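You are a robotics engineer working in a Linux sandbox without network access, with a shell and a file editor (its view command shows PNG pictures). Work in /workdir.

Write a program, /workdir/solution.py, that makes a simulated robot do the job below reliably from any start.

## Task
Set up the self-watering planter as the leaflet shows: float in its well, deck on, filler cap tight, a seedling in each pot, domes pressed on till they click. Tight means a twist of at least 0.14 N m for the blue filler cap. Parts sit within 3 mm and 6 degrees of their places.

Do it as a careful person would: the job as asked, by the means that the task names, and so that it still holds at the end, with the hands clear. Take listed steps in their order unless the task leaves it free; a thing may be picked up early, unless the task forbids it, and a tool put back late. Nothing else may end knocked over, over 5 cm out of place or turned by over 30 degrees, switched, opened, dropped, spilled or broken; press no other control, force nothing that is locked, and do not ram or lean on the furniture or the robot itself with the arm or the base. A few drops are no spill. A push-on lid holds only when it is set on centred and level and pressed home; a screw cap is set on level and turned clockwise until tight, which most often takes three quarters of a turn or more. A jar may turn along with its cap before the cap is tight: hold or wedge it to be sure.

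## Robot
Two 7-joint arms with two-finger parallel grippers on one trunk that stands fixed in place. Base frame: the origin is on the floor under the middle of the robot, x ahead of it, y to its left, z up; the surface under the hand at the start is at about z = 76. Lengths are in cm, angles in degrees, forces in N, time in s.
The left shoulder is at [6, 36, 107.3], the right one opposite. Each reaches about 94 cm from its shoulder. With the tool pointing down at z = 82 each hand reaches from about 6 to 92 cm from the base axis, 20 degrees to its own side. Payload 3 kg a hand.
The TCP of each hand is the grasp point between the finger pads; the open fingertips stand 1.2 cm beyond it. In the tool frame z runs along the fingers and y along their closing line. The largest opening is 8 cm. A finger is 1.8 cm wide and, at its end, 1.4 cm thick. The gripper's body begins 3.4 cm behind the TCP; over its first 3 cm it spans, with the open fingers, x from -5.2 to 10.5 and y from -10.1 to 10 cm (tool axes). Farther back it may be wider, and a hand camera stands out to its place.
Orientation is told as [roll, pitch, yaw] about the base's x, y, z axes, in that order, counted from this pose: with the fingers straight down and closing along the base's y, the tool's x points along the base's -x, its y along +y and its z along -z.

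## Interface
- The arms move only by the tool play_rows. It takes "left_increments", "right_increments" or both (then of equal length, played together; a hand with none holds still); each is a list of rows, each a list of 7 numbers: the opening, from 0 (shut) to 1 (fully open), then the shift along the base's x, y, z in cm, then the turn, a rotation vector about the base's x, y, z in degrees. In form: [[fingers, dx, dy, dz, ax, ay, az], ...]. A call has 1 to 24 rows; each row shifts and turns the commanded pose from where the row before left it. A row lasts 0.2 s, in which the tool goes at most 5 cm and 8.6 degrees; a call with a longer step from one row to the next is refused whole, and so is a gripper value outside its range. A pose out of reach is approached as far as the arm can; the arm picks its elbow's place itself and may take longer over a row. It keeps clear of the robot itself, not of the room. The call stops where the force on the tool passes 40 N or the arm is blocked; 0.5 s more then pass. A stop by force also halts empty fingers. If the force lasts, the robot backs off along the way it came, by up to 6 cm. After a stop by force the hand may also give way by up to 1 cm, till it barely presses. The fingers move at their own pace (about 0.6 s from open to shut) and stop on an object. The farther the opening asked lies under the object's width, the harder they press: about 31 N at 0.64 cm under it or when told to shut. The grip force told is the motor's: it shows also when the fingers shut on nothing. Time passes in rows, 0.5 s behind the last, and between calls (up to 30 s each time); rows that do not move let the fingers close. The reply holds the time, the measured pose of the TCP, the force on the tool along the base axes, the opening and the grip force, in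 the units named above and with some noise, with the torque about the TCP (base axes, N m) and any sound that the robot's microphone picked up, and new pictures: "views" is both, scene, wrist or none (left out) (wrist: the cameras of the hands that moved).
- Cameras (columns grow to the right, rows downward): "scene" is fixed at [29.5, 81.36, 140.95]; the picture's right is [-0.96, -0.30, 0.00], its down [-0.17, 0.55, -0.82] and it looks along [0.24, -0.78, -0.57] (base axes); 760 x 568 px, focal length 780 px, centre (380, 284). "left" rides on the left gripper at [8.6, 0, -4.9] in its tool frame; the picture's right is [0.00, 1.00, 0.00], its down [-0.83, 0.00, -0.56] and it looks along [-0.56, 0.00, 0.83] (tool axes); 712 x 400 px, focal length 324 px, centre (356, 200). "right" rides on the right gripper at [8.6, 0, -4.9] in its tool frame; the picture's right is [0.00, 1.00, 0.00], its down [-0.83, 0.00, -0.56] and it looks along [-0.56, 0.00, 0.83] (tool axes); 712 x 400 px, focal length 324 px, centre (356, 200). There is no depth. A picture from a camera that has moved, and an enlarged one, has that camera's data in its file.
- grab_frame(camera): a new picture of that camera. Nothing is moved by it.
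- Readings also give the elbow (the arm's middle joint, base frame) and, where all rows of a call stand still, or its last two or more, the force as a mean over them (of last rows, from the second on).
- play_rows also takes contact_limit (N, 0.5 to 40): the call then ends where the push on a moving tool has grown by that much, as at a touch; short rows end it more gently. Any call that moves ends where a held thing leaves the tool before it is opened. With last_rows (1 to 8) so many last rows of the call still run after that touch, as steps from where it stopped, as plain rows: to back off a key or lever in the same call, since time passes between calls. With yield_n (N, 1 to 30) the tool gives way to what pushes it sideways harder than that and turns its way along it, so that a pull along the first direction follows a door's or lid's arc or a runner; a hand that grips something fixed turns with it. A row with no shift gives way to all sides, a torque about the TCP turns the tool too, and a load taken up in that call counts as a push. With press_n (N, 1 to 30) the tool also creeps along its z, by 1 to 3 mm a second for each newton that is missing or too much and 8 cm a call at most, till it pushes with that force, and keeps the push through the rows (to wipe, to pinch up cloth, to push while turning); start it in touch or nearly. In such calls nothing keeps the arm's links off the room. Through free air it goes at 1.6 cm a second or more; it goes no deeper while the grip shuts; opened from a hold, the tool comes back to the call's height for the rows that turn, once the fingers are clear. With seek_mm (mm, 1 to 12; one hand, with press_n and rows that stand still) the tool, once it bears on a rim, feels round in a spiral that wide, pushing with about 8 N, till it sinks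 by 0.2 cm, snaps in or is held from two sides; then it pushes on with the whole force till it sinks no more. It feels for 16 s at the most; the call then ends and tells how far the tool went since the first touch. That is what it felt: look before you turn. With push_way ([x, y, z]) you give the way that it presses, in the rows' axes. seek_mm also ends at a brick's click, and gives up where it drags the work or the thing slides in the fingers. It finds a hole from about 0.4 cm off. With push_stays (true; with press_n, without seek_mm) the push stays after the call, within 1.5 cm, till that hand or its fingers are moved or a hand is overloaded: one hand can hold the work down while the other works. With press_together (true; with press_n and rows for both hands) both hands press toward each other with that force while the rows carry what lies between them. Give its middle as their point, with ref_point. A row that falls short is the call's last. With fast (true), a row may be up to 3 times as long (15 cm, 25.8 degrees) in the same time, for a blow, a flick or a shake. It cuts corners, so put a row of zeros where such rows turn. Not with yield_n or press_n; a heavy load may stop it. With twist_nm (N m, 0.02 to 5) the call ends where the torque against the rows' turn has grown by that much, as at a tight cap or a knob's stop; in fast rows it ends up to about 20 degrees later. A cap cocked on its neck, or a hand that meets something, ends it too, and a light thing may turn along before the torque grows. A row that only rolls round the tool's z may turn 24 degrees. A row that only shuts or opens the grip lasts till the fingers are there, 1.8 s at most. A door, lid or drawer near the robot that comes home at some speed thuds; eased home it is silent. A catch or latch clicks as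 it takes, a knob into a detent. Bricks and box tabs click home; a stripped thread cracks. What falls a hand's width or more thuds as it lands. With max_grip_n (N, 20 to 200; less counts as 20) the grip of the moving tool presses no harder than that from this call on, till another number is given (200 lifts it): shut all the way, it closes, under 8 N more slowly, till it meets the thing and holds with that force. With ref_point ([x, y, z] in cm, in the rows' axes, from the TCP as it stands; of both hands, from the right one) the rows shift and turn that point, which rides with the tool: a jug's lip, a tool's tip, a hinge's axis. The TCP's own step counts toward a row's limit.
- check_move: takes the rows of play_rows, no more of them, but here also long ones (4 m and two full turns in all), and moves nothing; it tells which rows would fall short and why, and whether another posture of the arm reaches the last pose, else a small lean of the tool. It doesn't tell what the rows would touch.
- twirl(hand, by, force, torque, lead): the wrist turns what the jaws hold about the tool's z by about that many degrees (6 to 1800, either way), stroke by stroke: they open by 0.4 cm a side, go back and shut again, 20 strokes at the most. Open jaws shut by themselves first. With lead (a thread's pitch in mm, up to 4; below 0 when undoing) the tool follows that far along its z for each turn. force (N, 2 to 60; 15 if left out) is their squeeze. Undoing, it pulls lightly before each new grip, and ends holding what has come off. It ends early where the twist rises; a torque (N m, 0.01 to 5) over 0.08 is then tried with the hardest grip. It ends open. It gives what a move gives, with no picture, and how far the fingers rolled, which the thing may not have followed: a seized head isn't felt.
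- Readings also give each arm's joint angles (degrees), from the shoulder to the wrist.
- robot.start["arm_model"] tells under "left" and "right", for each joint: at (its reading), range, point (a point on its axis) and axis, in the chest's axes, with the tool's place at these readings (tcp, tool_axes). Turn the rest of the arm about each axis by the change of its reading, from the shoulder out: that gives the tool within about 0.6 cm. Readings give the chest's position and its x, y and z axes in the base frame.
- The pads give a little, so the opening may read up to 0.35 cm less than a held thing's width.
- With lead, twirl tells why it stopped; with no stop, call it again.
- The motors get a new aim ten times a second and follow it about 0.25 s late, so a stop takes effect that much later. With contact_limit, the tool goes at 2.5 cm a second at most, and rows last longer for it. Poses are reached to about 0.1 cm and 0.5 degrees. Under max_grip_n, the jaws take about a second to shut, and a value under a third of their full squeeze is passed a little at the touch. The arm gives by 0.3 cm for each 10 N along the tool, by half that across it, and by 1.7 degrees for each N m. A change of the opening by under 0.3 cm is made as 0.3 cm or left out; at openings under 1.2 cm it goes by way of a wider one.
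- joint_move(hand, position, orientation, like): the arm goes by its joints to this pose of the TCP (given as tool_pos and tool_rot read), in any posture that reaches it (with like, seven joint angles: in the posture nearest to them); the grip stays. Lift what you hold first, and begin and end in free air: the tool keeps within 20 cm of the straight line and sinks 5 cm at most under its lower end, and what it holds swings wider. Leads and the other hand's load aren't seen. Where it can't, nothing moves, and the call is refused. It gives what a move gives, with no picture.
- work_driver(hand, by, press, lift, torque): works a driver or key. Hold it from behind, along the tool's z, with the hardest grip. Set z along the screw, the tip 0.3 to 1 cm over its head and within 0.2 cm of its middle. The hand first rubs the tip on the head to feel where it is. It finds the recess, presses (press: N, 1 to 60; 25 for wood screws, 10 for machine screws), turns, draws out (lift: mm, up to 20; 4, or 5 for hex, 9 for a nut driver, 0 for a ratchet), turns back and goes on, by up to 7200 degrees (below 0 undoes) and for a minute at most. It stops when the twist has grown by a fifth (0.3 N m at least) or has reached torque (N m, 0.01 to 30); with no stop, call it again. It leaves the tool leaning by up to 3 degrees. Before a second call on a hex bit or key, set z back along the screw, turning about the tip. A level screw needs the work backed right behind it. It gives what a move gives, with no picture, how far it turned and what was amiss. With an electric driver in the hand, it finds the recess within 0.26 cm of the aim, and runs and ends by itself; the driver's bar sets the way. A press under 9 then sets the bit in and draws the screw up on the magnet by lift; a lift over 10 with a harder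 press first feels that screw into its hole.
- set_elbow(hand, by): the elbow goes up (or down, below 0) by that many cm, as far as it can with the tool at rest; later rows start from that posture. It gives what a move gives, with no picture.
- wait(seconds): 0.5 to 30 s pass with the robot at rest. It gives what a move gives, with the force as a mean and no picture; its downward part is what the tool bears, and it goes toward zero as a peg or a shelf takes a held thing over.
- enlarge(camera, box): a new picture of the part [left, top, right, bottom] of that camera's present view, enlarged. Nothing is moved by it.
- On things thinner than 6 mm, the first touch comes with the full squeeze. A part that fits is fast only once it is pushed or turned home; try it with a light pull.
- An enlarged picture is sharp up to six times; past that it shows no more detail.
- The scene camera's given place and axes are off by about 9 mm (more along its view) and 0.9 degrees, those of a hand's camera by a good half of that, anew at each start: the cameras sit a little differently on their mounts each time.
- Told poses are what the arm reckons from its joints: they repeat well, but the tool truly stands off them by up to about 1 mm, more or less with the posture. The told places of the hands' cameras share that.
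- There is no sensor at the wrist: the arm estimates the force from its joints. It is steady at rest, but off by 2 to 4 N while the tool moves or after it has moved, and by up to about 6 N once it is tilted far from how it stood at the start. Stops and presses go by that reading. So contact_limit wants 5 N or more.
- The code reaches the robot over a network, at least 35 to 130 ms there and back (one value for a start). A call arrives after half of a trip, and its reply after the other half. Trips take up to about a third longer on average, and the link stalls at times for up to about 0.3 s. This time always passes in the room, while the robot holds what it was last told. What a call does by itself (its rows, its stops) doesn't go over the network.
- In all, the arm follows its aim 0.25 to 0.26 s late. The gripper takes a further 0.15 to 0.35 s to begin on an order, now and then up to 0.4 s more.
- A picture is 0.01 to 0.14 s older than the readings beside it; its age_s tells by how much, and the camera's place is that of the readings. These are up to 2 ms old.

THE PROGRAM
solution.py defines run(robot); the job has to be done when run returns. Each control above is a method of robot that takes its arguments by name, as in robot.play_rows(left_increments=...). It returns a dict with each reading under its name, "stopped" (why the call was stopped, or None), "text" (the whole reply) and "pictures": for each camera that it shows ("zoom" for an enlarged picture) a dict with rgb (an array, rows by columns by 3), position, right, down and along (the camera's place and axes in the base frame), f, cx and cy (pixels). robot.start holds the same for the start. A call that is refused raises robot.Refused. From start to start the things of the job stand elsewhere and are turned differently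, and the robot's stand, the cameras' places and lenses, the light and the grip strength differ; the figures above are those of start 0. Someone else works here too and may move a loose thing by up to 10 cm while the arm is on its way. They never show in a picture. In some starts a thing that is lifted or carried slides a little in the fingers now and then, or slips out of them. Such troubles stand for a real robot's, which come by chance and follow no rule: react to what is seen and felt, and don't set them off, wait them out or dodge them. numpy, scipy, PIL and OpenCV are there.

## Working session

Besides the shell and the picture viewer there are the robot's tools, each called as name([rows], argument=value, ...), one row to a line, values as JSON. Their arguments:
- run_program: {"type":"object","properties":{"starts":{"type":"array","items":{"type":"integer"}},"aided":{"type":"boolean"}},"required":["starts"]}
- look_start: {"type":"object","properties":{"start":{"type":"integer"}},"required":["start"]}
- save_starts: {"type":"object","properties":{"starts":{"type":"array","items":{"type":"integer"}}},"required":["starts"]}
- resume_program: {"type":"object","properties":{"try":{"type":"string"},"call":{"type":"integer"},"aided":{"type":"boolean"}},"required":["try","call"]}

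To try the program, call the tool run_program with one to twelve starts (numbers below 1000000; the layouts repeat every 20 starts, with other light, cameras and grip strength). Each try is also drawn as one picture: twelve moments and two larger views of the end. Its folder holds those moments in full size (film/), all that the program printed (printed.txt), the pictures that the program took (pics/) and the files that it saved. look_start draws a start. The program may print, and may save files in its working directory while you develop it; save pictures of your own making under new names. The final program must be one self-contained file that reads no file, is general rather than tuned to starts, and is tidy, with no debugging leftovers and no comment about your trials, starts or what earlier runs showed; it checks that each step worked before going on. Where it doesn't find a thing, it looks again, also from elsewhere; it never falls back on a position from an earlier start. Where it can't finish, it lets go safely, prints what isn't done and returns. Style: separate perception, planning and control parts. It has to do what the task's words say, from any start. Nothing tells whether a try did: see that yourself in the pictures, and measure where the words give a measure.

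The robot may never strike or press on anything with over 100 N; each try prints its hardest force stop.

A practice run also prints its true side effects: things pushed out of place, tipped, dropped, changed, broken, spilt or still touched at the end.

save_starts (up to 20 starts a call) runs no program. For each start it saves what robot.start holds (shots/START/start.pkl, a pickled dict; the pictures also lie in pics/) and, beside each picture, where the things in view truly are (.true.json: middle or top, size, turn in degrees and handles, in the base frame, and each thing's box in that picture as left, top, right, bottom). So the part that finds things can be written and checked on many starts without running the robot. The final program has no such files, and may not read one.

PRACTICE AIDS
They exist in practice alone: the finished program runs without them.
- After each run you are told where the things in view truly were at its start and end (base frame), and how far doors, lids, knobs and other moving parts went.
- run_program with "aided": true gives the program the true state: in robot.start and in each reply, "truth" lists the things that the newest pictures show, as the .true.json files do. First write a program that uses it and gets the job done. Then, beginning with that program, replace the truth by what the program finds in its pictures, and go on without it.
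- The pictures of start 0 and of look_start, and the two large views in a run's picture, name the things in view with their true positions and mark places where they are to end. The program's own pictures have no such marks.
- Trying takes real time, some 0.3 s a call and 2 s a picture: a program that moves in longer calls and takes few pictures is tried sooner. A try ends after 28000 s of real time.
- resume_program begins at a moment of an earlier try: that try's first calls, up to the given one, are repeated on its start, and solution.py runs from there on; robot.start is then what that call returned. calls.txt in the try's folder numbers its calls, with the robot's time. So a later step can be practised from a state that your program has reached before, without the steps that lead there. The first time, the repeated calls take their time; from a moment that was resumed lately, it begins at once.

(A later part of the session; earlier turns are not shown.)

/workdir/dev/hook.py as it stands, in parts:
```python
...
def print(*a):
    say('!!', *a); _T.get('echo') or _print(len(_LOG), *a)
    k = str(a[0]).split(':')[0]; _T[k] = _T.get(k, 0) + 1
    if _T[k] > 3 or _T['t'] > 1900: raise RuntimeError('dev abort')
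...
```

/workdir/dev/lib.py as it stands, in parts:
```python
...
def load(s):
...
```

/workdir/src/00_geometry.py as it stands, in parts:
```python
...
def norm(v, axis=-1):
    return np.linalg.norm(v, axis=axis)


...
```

```bash
cd /workdir && cat > dev/tr.py <<'EOF'
import pickle,sys,numpy as np
run,a,b,h=sys.argv[1],int(sys.argv[2]),int(sys.argv[3]),sys.argv[4]
names=sys.argv[5:]
start,log=pickle.load(open(f'/workdir/runs/{run}/log.pkl','rb'))
truth=None
for i,(n,k,r) in enumerate(log,1):
    if isinstance(r,str): continue
    if r.get('truth'): truth=r['truth']
    if a<=i<=b and h+'_tool_pos' in r:
        p=np.array(r[h+'_tool_pos']);s=''
        for nm in names:
            c=[t for t in truth if nm in t['name']]
            if c:
                d=min(c,key=lambda t:np.linalg.norm(np.array(t['centre'])-p)); s+=f" |{nm} {d['centre']} t{d['tilt']}"
        print(i,n[:5],p,r[h+'_tool_rot'],r[h+'_opening'],r[h+'_contact_force'],s)
EOF
python dev/tr.py 020_start7 474 506 left dome clay plug| cut -c1-220; cat src/22_fit.py; grep -n "def held" -A28 src/24_search.py
```

```text
475 play_ [ 45.07 -21.51  87.95] [11.2, -8.6, -62.8] 6.35 [0.6, 0.2, 1.5]  |dome [47.2, -21.8, 78.9] t16 |clay [51.3, 5.8, 81.9] t0 |plug [51.3, 5.9, 83.6] t0
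476 play_ [ 46.32 -21.69  82.56] [11.5, -8.0, -62.9] 6.35 [1.2, 0.5, 2.8]  |dome [47.2, -21.8, 78.9] t16 |clay [51.3, 5.8, 81.9] t0 |plug [51.3, 5.9, 83.6] t0
478 play_ [ 46.37 -21.8   82.62] [11.3, -8.4, -62.8] 6.35 [0.1, -0.4, 0.4]  |dome [47.2, -21.8, 78.9] t16 |clay [51.3, 5.8, 81.9] t0 |plug [51.3, 5.9, 83.6] t0
479 play_ [ 47.21 -21.82  79.26] [11.3, -8.4, -62.8] 6.35 [0.9, -1.2, 2.3]  |dome [47.2, -21.8, 78.9] t16 |clay [51.3, 5.8, 81.9] t0 |plug [51.3, 5.9, 83.6] t0
480 play_ [ 47.11 -21.88  79.21] [11.8, -8.2, -62.9] 6.35 [1.0, 0.5, 3.1]  |dome [47.2, -21.8, 78.9] t16 |clay [51.3, 5.8, 81.9] t0 |plug [51.3, 5.9, 83.6] t0
481 play_ [ 47.21 -21.78  79.21] [11.3, -8.0, -62.9] 6.35 [0.6, 0.5, 1.4]  |dome [47.2, -21.8, 78.9] t16 |clay [51.3, 5.8, 81.9] t0 |plug [51.3, 5.9, 83.6] t0
482 play_ [ 47.2  -21.78  79.22] [11.3, -8.0, -62.9] 6.35 [0.6, 0.4, 1.5]  |dome [47.2, -21.8, 78.9] t16 |clay [51.3, 5.8, 81.9] t0 |plug [51.3, 5.9, 83.6] t0
483 play_ [ 47.2  -21.78  79.22] [11.3, -8.0, -62.9] 4.48 [0.7, 0.5, 1.5]  |dome [47.2, -21.8, 78.9] t16 |clay [51.3, 5.8, 81.9] t0 |plug [51.3, 5.9, 83.6] t0
484 play_ [ 47.15 -21.84  82.67] [11.3, -8.0, -62.9] 4.48 [0.8, -0.2, 2.2]  |dome [47.1, -21.8, 82.3] t16 |clay [51.3, 5.8, 81.9] t0 |plug [51.3, 5.9, 83.6] t0
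486 play_ [51.27  5.99 94.52] [0.2, -19.9, -60.1] 4.41 [1.1, -0.7, 2.0]  |dome [51.4, 5.7, 94.2] t0 |clay [51.3, 5.8, 81.9] t0 |plug [51.3, 5.9, 83.6] t0
489 play_ [51.35  5.91 90.08] [0.3, -20.0, -60.2] 4.56 [-1.6, 0.2, 0.4]  |dome [51.5, 5.6, 89.7] t0 |clay [51.3, 5.8, 81.9] t0 |plug [51.3, 5.9, 83.6] t0
490 play_ [51.27  5.97 89.98] [0.3, -20.0, -60.2] 4.56 [-0.8, -0.6, 0.3]  |dome [51.4, 5.7, 89.6] t0 |clay [51.3, 5.8, 81.9] t0 |plug [51.3, 5.9, 83.6] t0
491 play_ [51.43  5.97 89.98] [-0.4, -19.6, -60.0] 4.56 [0.0, 1.0, 0.8]  |dome [51.6, 5.7, 89.6] t0 |clay [51.3, 5.8, 81.9] t0 |plug [51.3, 5.9, 83.6] t0
492 play_ [51.33  5.96 86.7 ] [0.0, -19.8, -59.8] 4.56 [-0.7, -0.4, 1.8]  |dome [51.5, 5.7, 86.4] t0 |clay [51.3, 5.8, 81.9] t0 |plug [51.3, 5.9, 83.6] t0
493 wait [51.34  5.96 86.7 ] [0.0, -19.8, -59.8] 4.56 [-0.6, -0.4, 1.7]  |dome [51.5, 5.7, 86.4] t0 |clay [51.3, 5.8, 81.9] t0 |plug [51.3, 5.9, 83.6] t0
494 play_ [51.33  5.97 86.7 ] [0.2, -20.3, -59.8] 5.78 [-0.1, 0.4, 2.1]  |dome [51.5, 5.7, 86.4] t0 |clay [51.3, 5.8, 81.9] t0 |plug [51.3, 5.9, 83.6] t0
495 play_ [50.    8.11 93.2 ] [0.1, -19.9, -59.8] 5.78 [-0.3, -0.4, -0.6]  |dome [51.5, 5.7, 86.4] t0 |clay [51.3, 5.8, 81.9] t0 |plug [51.3, 5.9, 83.6] t0
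498 play_ [ 38.01  47.97 108.15] [0.1, -0.1, -0.1] 0.0 [1.3, 0.1, 1.0]  |dome [51.5, 18.6, 86.3] t0 |clay [51.5, 18.6, 81.9] t0 |plug [51.4, 18.6, 83.6] t0
499 joint [ 38.    47.9  108.15] [0.0, 0.0, 0.1] 0.0 [0.1, -0.2, 0.4]  |dome [51.5, 18.6, 86.3] t0 |clay [51.5, 18.6, 81.9] t0 |plug [51.4, 18.6, 83.6] t0
501 play_ [51.33  5.75 92.86] [0.3, 0.1, -45.6] 0.0 [1.2, -0.3, 1.5]  |dome [51.5, 5.7, 86.4] t0 |clay [51.3, 5.8, 81.9] t0 |plug [51.3, 5.9, 83.6] t0
502 play_ [51.38  5.77 90.66] [0.3, -0.2, -45.2] 0.0 [0.8, 0.2, 0.6]  |dome [51.5, 5.7, 86.4] t0 |clay [51.3, 5.8, 81.9] t0 |plug [51.3, 5.9, 83.6] t0
503 play_ [51.38  5.77 90.67] [0.3, -0.2, -45.2] 0.0 [0.6, 0.1, 0.8]  |dome [51.5, 5.7, 86.4] t0 |clay [51.3, 5.8, 81.9] t0 |plug [51.3, 5.9, 83.6] t0
504 play_ [51.38  5.77 90.67] [0.3, -0.2, -45.2] 0.0 [0.6, 0.2, 0.8]  |dome [51.5, 5.7, 86.4] t0 |clay [51.3, 5.8, 81.9] t0 |plug [51.3, 5.9, 83.6] t0
505 play_ [51.4   5.72 89.95] [0.3, 0.3, -45.2] 0.0 [0.7, 1.4, 1.9]  |dome [51.5, 5.6, 86.4] t0 |clay [51.3, 5.8, 81.9] t0 |plug [51.3, 5.9, 83.6] t0
506 play_ [51.43  5.71 89.93] [0.3, 0.0, -45.2] 0.0 [-0.1, 2.4, 10.7]  |dome [51.5, 5.6, 86.4] t0 |clay [51.3, 5.8, 81.9] t0 |plug [51.3, 5.9, 83.6] t0
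# ======================================================================================================
# Perception: exact places, by fitting the models' edges to the pictures
# ======================================================================================================

class Belief:
    """Where a thing is expected before it is measured: spreads in cm and degrees along the given axes."""

    def __init__(self, pose, shift=1.0, tilt=10.0, axes=np.eye(3)):
        self.pose = pose
        self.weights = np.kron(np.eye(2), axes.T) / np.r_[np.ones(3) * shift, np.ones(3) * tilt][:, None]

    def error(self, pose):
        return np.r_[pose.p - self.pose.p, turn_vector(pose.R @ self.pose.R.T)]


class Fit:
    """Moves things, and cameras on their mounts, till the things' edges lie on those in the pictures."""

    VIEW_SPREAD = 0.04

    def __init__(self, things, views, others=(), beliefs=None, cameras=(), shifts=None):
        self.things, self.views, self.others, self.cameras = list(things), views, others, list(cameras)
        self.beliefs = beliefs or [Belief(thing.pose) for thing in things]
        self.shifts = np.zeros((len(views), 3)) if shifts is None else np.array(shifts)
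        self.first_shift = 6 * (len(self.things) + len(self.cameras))

    def run(self, *reaches):
        for reach in reaches:
            self.step(reach)
        return self

    def measurements(self, reach):
        """Edge offsets in pixels, their slopes by all unknowns, and how far they were sought."""
        for (i, thing), (j, view) in itertools.product(enumerate(self.things), enumerate(self.views)):
            points, _, normals = view.outline(thing, self.others)
            if len(points) < 5:
                continue
            eye, sought = view.eye, max(reach * view.scale(thing.middle), 1.5)
            seen = eye.to_local(points + self.shifts[j])
            offsets, found = view.edges_near(view.pixels(seen), normals, sought)
            slope = view.f / seen[:, 2:] * np.c_[normals, -np.sum(normals * seen[:, :2], axis=1) / seen[:, 2]]
            by_place = slope @ eye.R.T
            J = np.zeros((len(points), self.first_shift + self.shifts.size))
            J[:, 6 * i:6 * i + 6] = np.c_[by_place, np.radians(np.cross(points - thing.pose.p, by_place))]
            J[:, self.first_shift + 3 * j:][:, :3] = by_place
            if view.camera in self.cameras:
                k = 6 * (len(self.things) + self.cameras.index(view.camera))
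                J[:, k:k + 6] = -np.c_[slope, np.radians(np.cross(seen, slope))]
            yield offsets[found], J[found], np.full(found.sum(), sought)

    def step(self, reach):
        found = list(self.measurements(reach))
        if not found:
            return
        offsets, J, sought = (np.concatenate(part) for part in zip(*found))
        beliefs = self.beliefs + [Belief(Pose(), 0.7, 0.7)] * len(self.cameras)
        poses = [thing.pose for thing in self.things] + [camera.mount for camera in self.cameras]
        stiffness = block_diag(*(b.weights.T @ b.weights for b in beliefs), np.eye(self.shifts.size) / self.VIEW_SPREAD ** 2)
        error = np.concatenate([b.error(pose) for b, pose in zip(beliefs, poses)] + [self.shifts.ravel()])
        change = np.zeros(J.shape[1])
        for _ in range(4):
            weights = 1 / ((0.3 * sought) ** 2 + (offsets - J @ change) ** 2)
            weighted = J.T * weights
            change = np.linalg.solve(weighted @ J + stiffness, weighted @ offsets - stiffness @ error)
        changes = change[:self.first_shift].reshape(-1, 6)
        for thing, by in zip(self.things, changes):
            thing.pose = Pose(thing.pose.p + by[:3], turn(by[3:]) @ thing.pose.R)
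        for camera, by in zip(self.cameras, changes[len(self.things):]):
            camera.mount = camera.mount @ Pose(by[:3], turn(by[3:]))
        self.shifts += change[self.first_shift:].reshape(-1, 3)

    def support(self, within=0.06):
        """The share of the edge points in view that have an edge of the picture right beside them."""
        hits = total = 0
        for thing, (view, shift) in itertools.product(self.things, zip(self.views, self.shifts)):
            points, _, normals = view.outline(thing, self.others)
            if len(points):
                near = max(within * view.scale(thing.middle), 0.8)
                offsets, found = view.edges_near(view.project(points + shift), normals, 2 * near)
                hits, total = hits + np.sum(found & (abs(offsets) < near)), total + len(points)
        return hits / (total + 10)


106:    def held(self, pose, tool):
107-        """The thing between the fingers: as expected, or slid and turned about their closing line.
108-
109-        One picture tells depth poorly, so the thing counts as unmoved unless it shows beside its place.
110-        """
111-        def fitted(start, shift, turned, axes=tool.R):
112-            return self.fitted(Belief(start, shift, (0.1, turned, 0.1 if self.shape.round else 2), axes))
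113-
114-        sight = tool.to_local(pose.to_world(self.shape.middle)) - tool.to_local(self.views[0].eye.p)
115-        axes = tool.R @ turn(np.degrees(np.arctan2(sight[0], sight[2])) * EY)
116-        thing = fitted(pose, (0.1, 0.05, 0.004), 0.1, axes) if self.shape.round else fitted(pose, 0.1, 0.1)
117-        slid, turned = fitted(pose, (0.15, 0.05, 0.1), 0.1), fitted(pose, (0.15, 0.05, 0.1), 4.0)
118-        if abs((thing.pose.p - pose.p) @ axes[:, 0]) > 0.2 or slid.match > thing.match + 0.1:
119-            thing = slid
120-        if turned.match > slid.match + 0.04 and angle_between(turned.pose.axis, pose.axis) > 2.5:
121-            thing = turned
122-        if thing.match < 0.75:
123-            pivot = tool.along(PAD)
124-            poses = [pivot @ Pose(R=turn(by * EY)) @ pivot.inverse() @ pose for by in span(40, 4)]
125-            start = self.nudged(poses, grid(span(1.4, 0.2), (0,), span(1.4, 0.2)) @ tool.R.T, 0.2)
126-            far = fitted(start, (0.15, 0.05, 0.1), 4.0)
127-            if far.match > max(thing.match + 0.08, slid.match + 0.08, 0.55):
128-                return far
129-        return thing
130-
131-    def best(self, poses, *tilts):
132-        return max((self.polish(pose, tilt) for pose in poses for tilt in tilts), key=lambda thing: thing.score)
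133-
134-    def long_thing(self, centre, half, tilts=(0.3,)):
```

```bash
cd /workdir && sed -n '/== put seedling 2/,/== put seedling 3/p' runs/020_start6/trace.txt | cut -c1-200; echo; sed -n '/== put seedling 3/,/== press dome 1/p' runs/020_start11/trace.txt | cut -c1-200
```

```text
  537 299 == put seedling 2 in
  537 299 take right seedling cost 3.6 [56.6 14.  82. ] y-0 l[0. 0.] -> [49.2 -7.4 80.3] tilt 0>0
  542 303   refit seedling 1 s0.70 m0.69 n2 [56.58 14.06 80.32] t0  err[ 0.08  0.06 -0.08] tilt 0.0/0
  547 306   refit seedling 1 s0.74 m0.73 n2 [56.59 14.05 80.33] t0  err[ 0.09  0.05 -0.07] tilt 0.0/0
  547 306   refit seedling 2 s0.79 m0.78 n2 [56.58 14.05 80.34] t0  err[ 0.08  0.05 -0.06] tilt 0.0/0
  558 313 !! To put seedling 2 in: the seedling can't be set down the way it is held.
  560 316   held seedling m0.67 slid [-0.03 -0.04 -0.04] [-0.01 -0.03  0.  ]  err[ 0.07  0.04 -0.06] tilt 0.0/0
  566 320   lowered left 0.08 off [ 0.02 -0.02  0.08] F [ 1.9 -1.6  2.5] op 3.19 dq 10
  570 323   refit seedling 1 s0.70 m0.68 n9 [54.68 18.93 80.3 ] t0  err[ 0.08  0.03 -0.1 ] tilt 0.0/0
  570 323 take left seedling cost 3.7 [54.7 18.9 82. ] y-0 l[ 0. -0.] -> [49.2 -7.4 80.3] tilt 0>0
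  583 329   refit seedling 1 s0.71 m0.69 n2 [54.72 18.95 80.3 ] t0  err[ 0.12  0.05 -0.1 ] tilt 0.0/0
  588 332   refit seedling 1 s0.73 m0.71 n2 [54.75 18.94 80.29] t0  err[ 0.15  0.04 -0.11] tilt 0.0/0
  588 332   refit seedling 2 s0.78 m0.77 n2 [54.73 18.95 80.29] t0  err[ 0.13  0.05 -0.11] tilt 0.0/0
  599 339 !! To put seedling 2 in: the seedling can't be set down the way it is held.
  601 342   held seedling m0.67 slid [-0.01  0.04 -0.03] [-0.   -0.04 -0.  ]  err[ 0.14  0.02 -0.05] tilt 0.1/0
  607 346   lowered left 0.05 off [-0.   -0.04  0.05] F [-0.3  0.   1.4] op 3.21 dq 5
  611 349   refit seedling 1 s0.68 m0.66 n9 [54.57 19.05 80.27] t0  err[ 0.17  0.05 -0.13] tilt 0.0/0
  611 349 take left seedling cost 3.7 [54.6 19.  82. ] y-0 l[ 0. -0.] -> [49.2 -7.4 80.3] tilt 0>0
  615 353   refit seedling 1 s0.70 m0.68 n9 [54.57 19.05 80.27] t0  err[ 0.17  0.05 -0.13] tilt 0.0/0
  620 356   refit seedling 1 s0.72 m0.71 n2 [54.57 19.05 80.29] t0  err[ 0.17  0.05 -0.11] tilt 0.0/0
  620 356   refit seedling 2 s0.78 m0.77 n2 [54.57 19.05 80.29] t0  err[ 0.17  0.05 -0.11] tilt 0.0/0
  634 366   held seedling m0.68 slid [-0.03 -0.   -0.05] [ 0.01 -0.05 -0.  ]  err[ 0.15 -0.12 -0.03] tilt 0.5/0
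  634 367   planter ['0.76', '0.76']  err[-0.03  0.05  0.03] tilt 0.3/0 yaw0.3
  634 367   base pot ['0.81'] [49.16 -7.43 81.94]  err[ 0.06 -0.03  0.04] tilt 0.3/0
  645 372   lowered left -0.09 off [ 0.02  0.02 -0.09] F [-1.  -0.1  2. ] op 3.21 dq 5
  649 375   planter ['0.75', '0.75']  err[-0.02  0.03  0.04] tilt 0.3/0 yaw0.3
  649 375   seen_in seedling True [(0.49, 0.48, [0.05, 0.05, -0.04], 0.2), (0.5, 0.53, [0.46, 0.14, 0.3], 3.4)]
  649 375 == put seedling 3 in

  530 309 == put seedling 3 in
  530 309 take right seedling cost 17.0 [49.4 13.7 78. ] y181 l[  1. -44.] -> [61.2 -8.9 80.4] tilt 84>0
  538 312   unwound left [ -0. -40. -18. 152. -13.  67. -10.]
  548 317   refit seedling 1 s0.61 m0.59 n9 [51.25 13.77 77.31] t92  err[-0.05  0.07 -0.29] tilt 91.8/84
  548 317 !! To put seedling 3 in: the seedling lies otherwise than planned for.
  548 317 take right seedling cost 15.8 [50.4 13.8 77.6] y1 l[  0. -22.] -> [47.9  5.6 76.3] tilt 92>12
  558 322   refit seedling 1 s0.71 m0.70 n2 [51.3  13.69 77.6 ] t84  err[-0.   -0.01 -0.  ] tilt 83.9/84
  563 325   refit seedling 1 s0.65 m0.63 n2 [51.32 13.68 77.59] t84  err[ 0.02 -0.02 -0.01] tilt 83.7/84
  563 325   refit seedling 2 s0.75 m0.74 n2 [51.31 13.69 77.59] t84  err[ 0.01 -0.01 -0.01] tilt 83.8/84
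  580 336   held seedling m0.58 slid [-0.   -0.02 -0.  ] [-0.  0. -0.]  err[-0.03  0.05  0.01] tilt 12.3/12
  586 340   lowered left 0.04 off [ 0.04 -0.02  0.04] F [ 0.7 -1.5  2.7] op 3.11 dq 0
  590 343   refit seedling 1 s0.71 m0.72 n2 [47.91  5.62 79.29] t0  err[ 0.01  0.02 -0.01] tilt 0.0/0
  590 343 take right seedling cost 3.3 [47.9  5.6 81. ] y0 l[-0.  0.] -> [61.2 -8.9 80.4] tilt 0>0
  599 348   refit seedling 1 s0.71 m0.71 n2 [47.93  5.56 79.28] t0  err[ 0.03 -0.04 -0.02] tilt 0.0/0
  604 351   refit seedling 1 s0.69 m0.72 n2 [47.94  5.53 79.28] t0  err[ 0.04 -0.07 -0.02] tilt 0.0/0
  604 351   refit seedling 2 s0.77 m0.78 n2 [47.94  5.55 79.28] t0  err[ 0.04 -0.05 -0.02] tilt 0.0/0
  615 358 !! To put seedling 3 in: the seedling can't be set down the way it is held.
  618 361   held seedling m0.74 slid [-0.01  0.01 -0.01] [-0.01 -0.05  0.  ]  err[ 0.02  0.04 -0.01] tilt 0.1/0
  624 365   lowered left 0.02 off [0.02 0.02 0.02] F [1.1 0.  1.6] op 3.11 dq 13
  628 368   refit seedling 1 s0.72 m0.71 n2 [48.34 -4.91 79.27] t0  err[ 0.04 -0.01 -0.03] tilt 0.0/0
  628 368 take right seedling cost 3.0 [48.3 -4.9 81. ] y0 l[-0. -0.] -> [61.2 -8.9 80.4] tilt 0>0
  631 372   refit seedling 1 s0.70 m0.69 n2 [48.35 -4.89 79.28] t0  err[ 0.05  0.01 -0.02] tilt 0.0/0
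  636 375   refit seedling 1 s0.70 m0.72 n2 [48.33 -4.9  79.31] t0  err[0.03 0.   0.01] tilt 0.0/0
  636 375   refit seedling 2 s0.77 m0.78 n2 [48.33 -4.89 79.31] t0  err[0.03 0.01 0.01] tilt 0.0/0
  649 385   held seedling m0.71 slid [ 0.01 -0.01  0.  ] [-0.01 -0.03  0.  ]  err[0.07 0.03 0.03] tilt 0.4/0
  649 386   planter ['0.68', '0.68']  err[-0.08 -0.    0.08] tilt 0.2/0 yaw0.0
  649 386   base pot ['0.82'] [61.16 -9.11 81.98]  err[-0.04 -0.01  0.08] tilt 0.2/0
  660 391   lowered left 0.02 off [-0.04  0.02  0.02] F [ 0.1 -1.1  0.4] op 3.11 dq 21
  664 394   planter ['0.68', '0.68']  err[-0.06 -0.01  0.09] tilt 0.3/0 yaw0.0
  664 394   seen_in seedling True [(0.52, 0.51, [0.08, -0.05, -0.05], 0.2), (0.53, 0.55, [0.16, -0.21, -0.07], 1.4)]
  664 394 == press dome 1 on
```

```bash
cd /workdir && sed -n '/== put pot 1/,/== put seedling 1/p' runs/020_start7/trace.txt | cut -c1-220
```

```text
  346 185 == put pot 1 in
  346 185 take left pot cost 2.6 [46.8 37.8 81.5] y-30 l[-0.  0.] -> [51.5 18.7 79.9] tilt 0>0
  358 192   refit pot 1 s0.77 m0.78 n2 [46.77 37.74 79.02] t0  err[-0.03 -0.06 -0.08] tilt 0.0/0
  363 195   refit pot 1 s0.77 m0.78 n2 [46.78 37.75 79.05] t0  err[-0.02 -0.05 -0.05] tilt 0.0/0
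  363 195   refit pot 2 s0.81 m0.82 n2 [46.78 37.75 79.04] t0  err[-0.02 -0.05 -0.06] tilt 0.0/0
  375 204    play_rows {} heard: thud / stopped in row 7 (left hand): the held thing left the tool; the commanded pose is now the measured one [47.82, 33.68, 92.45] [0.5, 0.5, 2.2]
  377 205 !! To put pot 1 in: the pot slipped out of the fingers.
  389 214   seen_in pot False [(0.15, 0.2, [-0.03, 0.08, -0.02], 0.3), (0.19, 0.26, [-0.1, 1.01, -0.39], 11.8)]
  389 214   seen_in pot False [(0.12, 0.15, [0.03, 0.08, 0.06], 0.3), (0.16, 0.21, [0.5, -0.35, 0.39], 6.7)]
  389 214   seen_in pot False [(0.1, 0.12, [-0.02, 0.09, 0.03], 0.3), (0.16, 0.21, [0.78, -0.12, 0.19], 7.2)]
  389 214   parts pot [([56.5, 36.2, 79.0], 0.82, 0), ([63.7, 36.2, 79.0], 0.82, 0), ([44.2, 38.4, 78.0], 0.7, 77)] doubt 0
  389 214 take left pot cost 3.2 [56.5 36.2 81.5] y-45 l[-0.  0.] -> [51.5 18.7 79.9] tilt 0>0
  396 218   refit pot 1 s0.76 m0.77 n2 [56.57 36.15 79.01] t0  err[-0.03 -0.05 -0.09] tilt 0.0/0
  401 221   refit pot 1 s0.79 m0.80 n2 [56.55 36.17 79.04] t0  err[-0.05 -0.03 -0.06] tilt 0.0/0
  401 221   refit pot 2 s0.82 m0.83 n2 [56.56 36.16 79.04] t0  err[-0.04 -0.04 -0.06] tilt 0.0/0
  416 231   held pot m0.75 slid [-0.03 -0.01 -0.03] [0.02 0.05 0.  ]  err[0.01 0.04 0.  ] tilt 0.4/0
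  416 232   planter ['0.85', '0.85']  err[ 0.03 -0.02 -0.03] tilt 0.1/0 yaw-0.3
  416 232   base deck ['0.86'] [51.39  9.88 83.43]  err[ 0.09 -0.02  0.03] tilt 0.1/0 yaw-0.3
  425 236   lowered left 0.13 off [-0.01  0.    0.13] F [0.4 0.2 2.7] op 4.6 dq 17
  429 239   planter ['0.88', '0.88']  err[ 0.02 -0.04 -0.03] tilt 0.1/0 yaw-0.3
  429 239   seen_in pot True [(0.78, 0.79, [0.03, -0.01, -0.0], 0.1), (0.78, 0.8, [0.05, -0.05, 0.01], 0.5)]
  429 239 == put pot 2 in
  429 239 take left pot cost 4.0 [63.7 36.2 81.5] y-0 l[0. 0.] -> [51.4 12.3 79.9] tilt 0>0
  432 243   refit pot 1 s0.82 m0.82 n2 [63.8  36.18 79.03] t0  err[ 0.   -0.02 -0.07] tilt 0.0/0
  437 246   refit pot 1 s0.81 m0.81 n2 [63.8  36.18 79.04] t0  err[-0.   -0.02 -0.06] tilt 0.0/0
  437 246   refit pot 2 s0.85 m0.86 n2 [63.8  36.18 79.04] t0  err[ 0.   -0.02 -0.06] tilt 0.0/0
  451 256   held pot m0.68 slid [-0.02 -0.03 -0.02] [0.02 0.06 0.  ]  err[ 0.08  0.06 -0.06] tilt 0.0/0
  451 257   planter ['0.82', '0.82']  err[ 0.04  0.01 -0.03] tilt 0.1/0 yaw-0.2
  451 257   base deck ['0.74'] [51.41  9.89 83.43]  err[ 0.11 -0.01  0.03] tilt 0.1/0 yaw-0.2
  462 262   lowered left 0.06 off [0.04 0.02 0.06] F [1.1 0.7 0.9] op 4.64 dq 8
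  465 265   planter ['0.85', '0.85']  err[ 0.02 -0.01 -0.03] tilt 0.1/0 yaw-0.3
  465 265   seen_in pot True [(0.8, 0.81, [0.02, -0.01, 0.0], 0.2), (0.8, 0.81, [0.04, -0.04, 0.01], 0.6)]
  465 265 == put pot 3 in
  465 265 take right pot cost 17.5 [41.5 38.4 78.7] y179 l[ -1. -57.] -> [51.4  5.9 79.9] tilt 77>0
  470 268    check_move {} right hand would fall short: row 6, 7 (row 6: the arm would meet the other arm; short by 12.5 cm and 28.0 degrees; no clear posture reaches the last pose from here; it does with the tool turned
  470 269    check_move {} right hand would fall short: row 6, 7 (row 6: the arm would meet the other arm; short by 5.6 cm and 13.0 degrees; no clear posture reaches the last pose from here; it does with the tool turned 
  470 270    check_move {} right hand would fall short: row 6, 7 (row 6: the arm would meet the other arm; short by 7.5 cm and 16.0 degrees; no clear posture reaches the last pose from here; it does with the tool turned 
  470 270 !! To put pot 3 in: the right arm finds no way.
  470 270 take left pot cost 11.5 [42.  38.5 78.7] y4 l[-14.  -7.] -> [41.3 45.8 76.5] tilt 77>16
  474 274   refit pot 1 s0.75 m0.76 n2 [44.15 38.36 78.02] t76  err[ 0.05 -0.04  0.02] tilt 76.2/76
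  479 277   refit pot 1 s0.80 m0.83 n2 [44.16 38.38 78.01] t76  err[ 0.06 -0.02  0.01] tilt 76.2/76
  479 277   refit pot 2 s0.82 m0.84 n2 [44.16 38.37 78.02] t76  err[ 0.06 -0.03  0.02] tilt 76.2/76
  493 287   held pot m0.75 slid [-0.01 -0.03 -0.01] [-0.   -0.   -0.01]  err[-0.04  0.02 -0.07] tilt 16.0/16
  499 291   lowered left 0.00 off [0.02 0.01 0.  ] F [-1.6 -0.3 -0.2] op 4.64 dq 19
  503 294   refit pot 1 s0.79 m0.83 n2 [41.41 45.88 77.95] t0  err[ 0.01 -0.02 -0.05] tilt 0.0/0
  503 294 take left pot cost 3.9 [41.4 45.9 80.5] y-0 l[0. 0.] -> [51.4  5.9 79.9] tilt 0>0
  507 298   refit pot 1 s0.78 m0.78 n2 [41.44 45.83 77.96] t0  err[ 0.04 -0.07 -0.04] tilt 0.0/0
  512 301   refit pot 1 s0.77 m0.78 n2 [41.43 45.84 77.97] t0  err[ 0.03 -0.06 -0.03] tilt 0.0/0
  512 301   refit pot 2 s0.82 m0.82 n2 [41.44 45.84 77.97] t0  err[ 0.04 -0.06 -0.03] tilt 0.0/0
  527 311   held pot m0.73 slid [0.01 0.01 0.01] [ 0.03  0.07 -0.  ]  err[ 0.09  0.04 -0.07] tilt 0.1/0
  527 312   planter ['0.82', '0.82']  err[ 0.07  0.04 -0.05] tilt 0.1/0 yaw-0.2
  527 312   base deck ['0.69'] [51.36  9.87 83.42]  err[ 0.06 -0.03  0.02] tilt 0.1/0 yaw-0.1
  537 317   lowered left 0.04 off [0.01 0.01 0.04] F [-0.2  0.   2. ] op 4.64 dq 22
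  541 320   planter ['0.85', '0.85']  err[ 0.09  0.06 -0.04] tilt 0.1/0 yaw-0.2
  541 320   seen_in pot True [(0.8, 0.8, [0.02, -0.05, 0.0], 0.1), (0.79, 0.79, [0.04, -0.11, 0.02], 0.5)]
  541 320 == put seedling 1 in
```

```bash
cd /workdir && cat > dev/moved.py <<'EOF'
import pickle,sys,numpy as np
for run in sys.argv[1:]:
    start,log=pickle.load(open(f'/workdir/runs/{run}/log.pkl','rb'))
    known=[(t['name'],np.array(t['centre'])) for t in start['truth']]
    tools=[np.array(start[h+'_tool_pos']) for h in('left','right')];near=[]
    out=[]
    for i,(n,k,r) in enumerate(log,1):
        if isinstance(r,str): continue
        if 'left_tool_pos' in r:
            tools=[np.array(r[h+'_tool_pos']) for h in('left','right')]
            near=(near+tools)[-12:]
        for t in r.get('truth') or []:
            c=np.array(t['centre'])
            if not any(nm==t['name'] and np.linalg.norm(c-p)<1.0 for nm,p in known):
                if any(nm==t['name'] for nm,p in known) and min(np.linalg.norm(c-p) for p in near+tools)>7: out.append((i,t['name'],c.tolist()))
                known.append((t['name'],c))
    print(run,out[:8])
EOF
python dev/moved.py 020_start{3,5,6,7,10,11,12} 019_start{1,14,15,16,17,2,4} 017_start{0,8,9}; grep -n "PAD\b" src/10_parts.py src/00_geometry.py
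```

```text
020_start3 []
020_start5 []
020_start6 []
020_start7 []
020_start10 []
020_start11 []
020_start12 [(109, 'coffee pot', [72.1, -37.5, 80.4])]
019_start1 []
019_start14 [(460, 'planter leaflet', [77.7, 15.3, 89.3])]
019_start15 []
019_start16 []
019_start17 []
019_start2 [(466, 'white planter trough', [67.0, 0.9, 80.0]), (466, 'green planter deck', [67.0, 1.0, 83.4]), (466, 'small clay pot', [67.0, -3.1, 81.9]), (466, 'basil seedling plug', [67.0, -3.0, 83.6]), (466, 'small clay pot', [67.0, 3.4, 81.9]), (466, 'basil seedling plug', [67.0, 3.3, 83.6]), (466, 'small clay pot', [66.9, 9.7, 81.9]), (466, 'basil seedling plug', [66.8, 9.7, 83.6])]
019_start4 []
017_start0 []
017_start8 []
017_start9 [(92, 'soda siphon stand', [91.2, -8.0, 98.0]), (177, 'blue filler cap', [55.1, -11.8, 84.6])]
```

```bash
cd /workdir && sed -n '1,22p' runs/020_start12/trace.txt | cut -c1-220; python dev/tr.py 020_start12 84 112 right coffee | cut -c1-170; awk '$2>=425 && $2<=462' runs/019_start14/trace.txt | cut -c1-200;  python dev/tr.py 019_start14 430 461 left leaflet | cut -c1-170
```

```text
    0 0 == find the parts
   85 72   large [('work board', [71.6, 5.0, 76.5], 0.68, -90, 1), ('deck', [77.3, 5.0, 79.4], 0.53, -90, 0), ('trough', [63.1, 4.9, 80.0], 0.83, -107, 0), ('leaflet', [91.5, 25.6, 89.8], 0.76, -90, 0)]
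   85 72   parts pot [([78.7, 31.2, 79.0], 0.86, 0), ([62.5, 32.5, 79.0], 0.85, 0), ([74.0, 38.9, 78.0], 0.8, 79)] doubt 0
   85 72   parts seedling [([76.9, 21.8, 80.3], 0.83, 0), ([71.5, 24.0, 80.3], 0.81, 0), ([64.3, 24.0, 80.4], 0.81, 0)] doubt 0
   85 72   parts filler cap [([70.6, -13.5, 78.0], 0.79, 0)] doubt 0
   85 72   parts float [([79.9, -27.0, 78.9], 0.75, 0)] doubt 0
   85 72   parts dome [([84.9, -14.5, 78.3], 0.89, 0), ([87.7, -24.0, 78.4], 0.87, 0), ([61.8, -16.9, 79.5], 0.84, 0)] doubt 1
   85 72 == stand the trough firmly
   85 72 take left trough cost 1.5 [60.   5.8 82.4] y-107 l[-0. -0.] -> [65.1  4.9 77. ] tilt 0>0
  110 76   refit trough 1 s0.78 m0.86 n2 [63.1   4.88 79.99] t0  err[-0.   -0.02 -0.01] tilt 0.1/0 yaw0.0
  114 79   refit trough 1 s0.69 m0.81 n2 [63.1   4.85 79.98] t0  err[-0.   -0.05 -0.02] tilt 0.1/0 yaw0.0
  114 79   refit trough 2 s0.80 m0.88 n2 [63.1   4.86 79.97] t0  err[ 0.   -0.04 -0.03] tilt 0.1/0 yaw0.0
  127 89   held trough m0.63 slid [ 0.   -0.   -0.01] [-0.01 -0.02 -0.03]  err[ 0.02 -0.01 -0.03] tilt 0.3/0 yaw-0.2
  134 93   lowered left 0.08 off [ 0.04 -0.02  0.08] F [-0.3  0.9 -5.7] op 0.89 dq 14
  137 96   refit trough 1 s0.75 m0.83 n2 [65.1   4.86 79.98] t0  err[-0.   -0.04 -0.02] tilt 0.2/0 yaw-0.2
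  137 96 == put the float in its well
  137 96 take right float cost 16.7 [ 79.8 -26.9  81.5] y120 l[-35. -20.] -> [64.7 -5.5 77.9] tilt 0>0
  144 99   unwound left [ -9. -39. -10. 153.  -7.  66. -14.]
  153 104   refit float 1 s0.72 m0.68 n4 [ 79.89 -26.97  78.83] t0  err[-0.01  0.03  0.03] tilt 0.0/0
  157 107   refit float 1 s0.76 m0.72 n2 [ 79.88 -26.99  78.83] t0  err[-0.02  0.01  0.03] tilt 0.0/0
  157 107   refit float 2 s0.80 m0.77 n2 [ 79.89 -26.98  78.81] t0  err[-0.01  0.02  0.01] tilt 0.0/0
  177 118   held float m0.42 slid [-0.04  0.05 -0.06] [0.01 0.   0.01]  err[-0.06 -0.01 -0.01] tilt 0.1/0
84 play_ [ 38.01 -47.87 107.95] [-0.1, -0.2, 0.3] 8.0 [1.6, 2.6, -1.0] 
85 play_ [ 38.01 -47.87 107.95] [-0.1, -0.2, 0.3] 8.0 [1.6, 2.6, -1.0] 
86 play_ [ 38.02 -47.87 107.94] [-0.1, -0.2, 0.3] 8.0 [1.5, 2.5, -1.0] 
88 play_ [ 38.02 -47.88 107.94] [-0.1, -0.2, 0.3] 8.0 [1.4, 2.5, -0.8] 
90 play_ [ 38.02 -47.87 107.94] [-0.1, -0.2, 0.3] 8.0 [1.5, 2.5, -1.3] 
91 play_ [ 38.02 -47.86 107.95] [-0.1, -0.2, 0.3] 8.0 [1.5, 2.6, -1.3] 
92 play_ [ 38.03 -47.87 107.94] [-0.1, -0.2, 0.3] 8.0 [1.5, 2.4, -1.3] 
93 play_ [ 38.02 -47.87 107.94] [-0.1, -0.2, 0.3] 8.0 [1.5, 2.5, -1.3] 
94 play_ [ 38.01 -47.87 107.95] [-0.1, -0.2, 0.3] 8.0 [1.5, 2.4, -1.3] 
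95 play_ [ 38.01 -47.86 107.95] [-0.1, -0.2, 0.3] 8.0 [1.5, 2.3, -1.2] 
98 play_ [ 38.01 -47.86 107.95] [-0.1, -0.2, 0.3] 8.0 [1.2, 1.7, -0.7] 
99 joint [ 38.01 -47.86 107.95] [-0.1, -0.2, 0.3] 8.0 [1.4, 1.7, -0.4] 
101 play_ [ 64.41 -26.44 110.96] [-13.2, 30.6, 94.6] 3.02 [-0.2, 0.5, 0.7]  |coffee [72.0, -36.3, 80.5] t0
102 play_ [ 76.9  -21.79  88.33] [0.1, 40.4, 119.9] 3.02 [-1.4, 0.2, -0.1]  |coffee [72.0, -36.3, 80.5] t0
105 play_ [ 76.9  -21.79  88.36] [0.1, 39.9, 119.9] 3.02 [-1.5, 0.5, 0.2]  |coffee [72.0, -36.3, 80.5] t0
106 play_ [ 78.77 -24.87  84.15] [0.1, 39.9, 119.9] 3.02 [0.1, -0.6, 1.4]  |coffee [72.0, -36.3, 80.5] t0
108 play_ [ 78.59 -24.84  84.13] [0.1, 39.9, 120.4] 3.02 [-0.3, -0.9, 1.8]  |coffee [72.0, -36.3, 80.5] t0
109 play_ [ 79.83 -26.79  81.44] [0.0, 40.1, 119.7] 3.02 [0.1, 0.1, 1.2]  |coffee [72.1, -37.5, 80.4] t6
110 play_ [ 79.81 -26.79  81.48] [0.2, 40.1, 120.3] 3.02 [0.0, 0.4, 1.1]  |coffee [72.1, -37.5, 80.4] t5
111 play_ [ 79.79 -26.75  81.44] [-0.3, 40.2, 119.8] 3.02 [0.2, 0.2, 0.8]  |coffee [72.0, -37.5, 80.4] t6
112 play_ [ 79.72 -26.87  81.4 ] [0.0, 39.6, 119.8] 3.02 [0.5, -0.5, 1.1]  |coffee [72.0, -37.6, 80.4] t6
  713 425   held seedling m0.57 slid [ 0.02 -0.01  0.03] [ 0.   -0.02 -0.  ]  err[-0.09 -0.03  0.  ] tilt 83.8/85
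  719 429   lowered left -0.03 off [-0.09  0.01 -0.03] F [ 0.7 -1.7  0.7] op 3.16 dq 6
  723 432   refit seedling 1 s0.69 m0.75 n2 [40.6  25.02 77.64] t83  err[-0.1   0.02  0.04] tilt 82.8/84
  723 432 take right seedling cost 21.5 [38.8 25.  78.1] y0 l[  0. -23.] -> [50.3 -1.9 80.2] tilt 83>0
  736 439   refit seedling 1 s0.68 m0.67 n2 [40.72 25.01 77.59] t83  err[ 0.02  0.01 -0.01] tilt 83.3/84
  741 442   refit seedling 1 s0.69 m0.72 n2 [40.66 25.02 77.6 ] t83  err[-0.04  0.02  0.  ] tilt 83.1/84
  741 442   refit seedling 2 s0.76 m0.77 n2 [40.68 25.02 77.6 ] t83  err[-0.02  0.02  0.  ] tilt 83.1/84
  757 452   held seedling m0.55 slid [0.04 0.01 0.06] [ 0.   -0.01  0.  ]  err[-0.04  0.    0.01] tilt 0.1/1
  757 453   planter ['0.64', '0.64']  err[-0.02  0.15 -0.04] tilt 0.3/0 yaw0.2
  757 453   base pot ['0.00'] [50.22 -1.86 81.84]  err[ 0.02  0.14 -0.06] tilt 0.3/0
  768 458   lowered left 0.05 off [-0.07  0.02  0.05] F [ 1.5 -0.2  0. ] op 3.13 dq 43
  772 461   planter ['0.77', '0.77']  err[-0.06  0.1  -0.04] tilt 0.2/0 yaw0.1
  772 461   seen_in seedling True [(0.56, 0.54, [0.02, 0.0, 0.0], 0.1), (0.58, 0.57, [-0.06, -0.3, 0.06], 3.8)]
  772 461 == press dome 1 on
  772 461 take right dome cost 3.7 [ 46.6 -25.9  79.7] y30 l[0. 0.] -> [ 51.3 -14.6  84. ] tilt 0>0
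430 play_ [39.87 25.1  78.05] [-2.0, 15.8, -0.2] 4.26 [0.8, -1.7, 1.1]  |leaflet [76.4, 15.6, 89.3] t0
431 play_ [41.8  25.29 84.81] [-2.0, 15.8, -0.2] 4.26 [-1.2, 0.1, 2.3]  |leaflet [76.4, 15.6, 89.3] t0
434 play_ [ 37.97  48.01 107.95] [-0.1, 0.1, 0.0] 4.26 [-0.9, -0.4, 2.2] 
436 play_ [ 37.97  47.98 107.96] [-0.1, 0.2, 0.0] 4.26 [-0.7, -1.3, 0.9] 
437 play_ [ 37.99  48.01 107.95] [-0.1, 0.2, 0.0] 4.26 [-0.9, -1.7, 0.5]  |leaflet [76.4, 15.6, 89.3] t0
440 play_ [ 37.99  47.99 107.95] [-0.1, 0.2, 0.0] 4.26 [-0.8, -1.5, 0.5]  |leaflet [76.4, 15.6, 89.3] t0
441 play_ [ 37.99  48.   107.95] [-0.1, 0.2, 0.0] 4.26 [-0.8, -1.6, 0.5]  |leaflet [76.4, 15.6, 89.3] t0
443 play_ [ 37.99  48.   107.95] [-0.1, 0.2, 0.0] 4.26 [-0.8, -1.4, 0.6]  |leaflet [76.4, 15.6, 89.3] t0
444 play_ [ 37.99  48.   107.95] [-0.1, 0.2, 0.0] 4.26 [-1.2, -1.8, 0.7]  |leaflet [76.4, 15.6, 89.3] t0
445 play_ [ 37.99  48.   107.95] [-0.1, 0.2, 0.0] 4.26 [-1.2, -2.0, 0.8]  |leaflet [76.4, 15.6, 89.3] t0
446 play_ [ 37.99  48.   107.95] [-0.1, 0.2, 0.0] 4.26 [-0.9, -1.6, 0.9]  |leaflet [76.4, 15.6, 89.3] t0
447 play_ [ 37.99  48.   107.95] [-0.1, 0.2, 0.0] 4.26 [-1.2, -1.7, 0.6]  |leaflet [76.4, 15.6, 89.3] t0
448 play_ [ 37.99  48.   107.95] [-0.1, 0.2, 0.0] 4.26 [-1.3, -1.7, 0.9]  |leaflet [76.4, 15.6, 89.3] t0
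449 play_ [ 37.99  48.   107.95] [-0.1, 0.2, 0.0] 4.26 [-1.4, -1.6, 0.7]  |leaflet [76.4, 15.6, 89.3] t0
451 play_ [ 37.99  48.   107.95] [-0.1, 0.2, 0.0] 4.26 [-1.0, -1.5, 0.2]  |leaflet [76.4, 15.6, 89.3] t0
454 play_ [ 37.99  48.   107.95] [-0.1, 0.2, 0.0] 4.26 [-1.1, -1.7, 0.5]  |leaflet [76.4, 15.6, 89.3] t0
455 play_ [ 37.99  48.   107.95] [-0.1, 0.2, 0.0] 4.26 [-1.1, -1.8, 0.4]  |leaflet [76.4, 15.6, 89.3] t0
456 play_ [ 37.99  47.99 107.95] [-0.1, 0.2, 0.0] 4.26 [-1.1, -1.8, 0.6]  |leaflet [76.4, 15.6, 89.3] t0
457 play_ [ 37.99  48.   107.95] [-0.1, 0.2, 0.0] 4.26 [-1.4, -2.1, 0.5]  |leaflet [76.4, 15.6, 89.3] t0
458 play_ [ 37.98  47.99 107.95] [-0.1, 0.2, 0.0] 4.26 [-1.2, -2.2, 0.5]  |leaflet [76.4, 15.6, 89.3] t0
459 play_ [ 37.99  48.   107.95] [-0.1, 0.2, 0.0] 4.26 [-1.3, -2.0, 0.6]  |leaflet [76.4, 15.6, 89.3] t0
460 play_ [ 37.99  48.   107.95] [-0.1, 0.2, 0.0] 4.26 [-1.3, -1.8, 1.0]  |leaflet [77.7, 15.3, 89.3] t0
```

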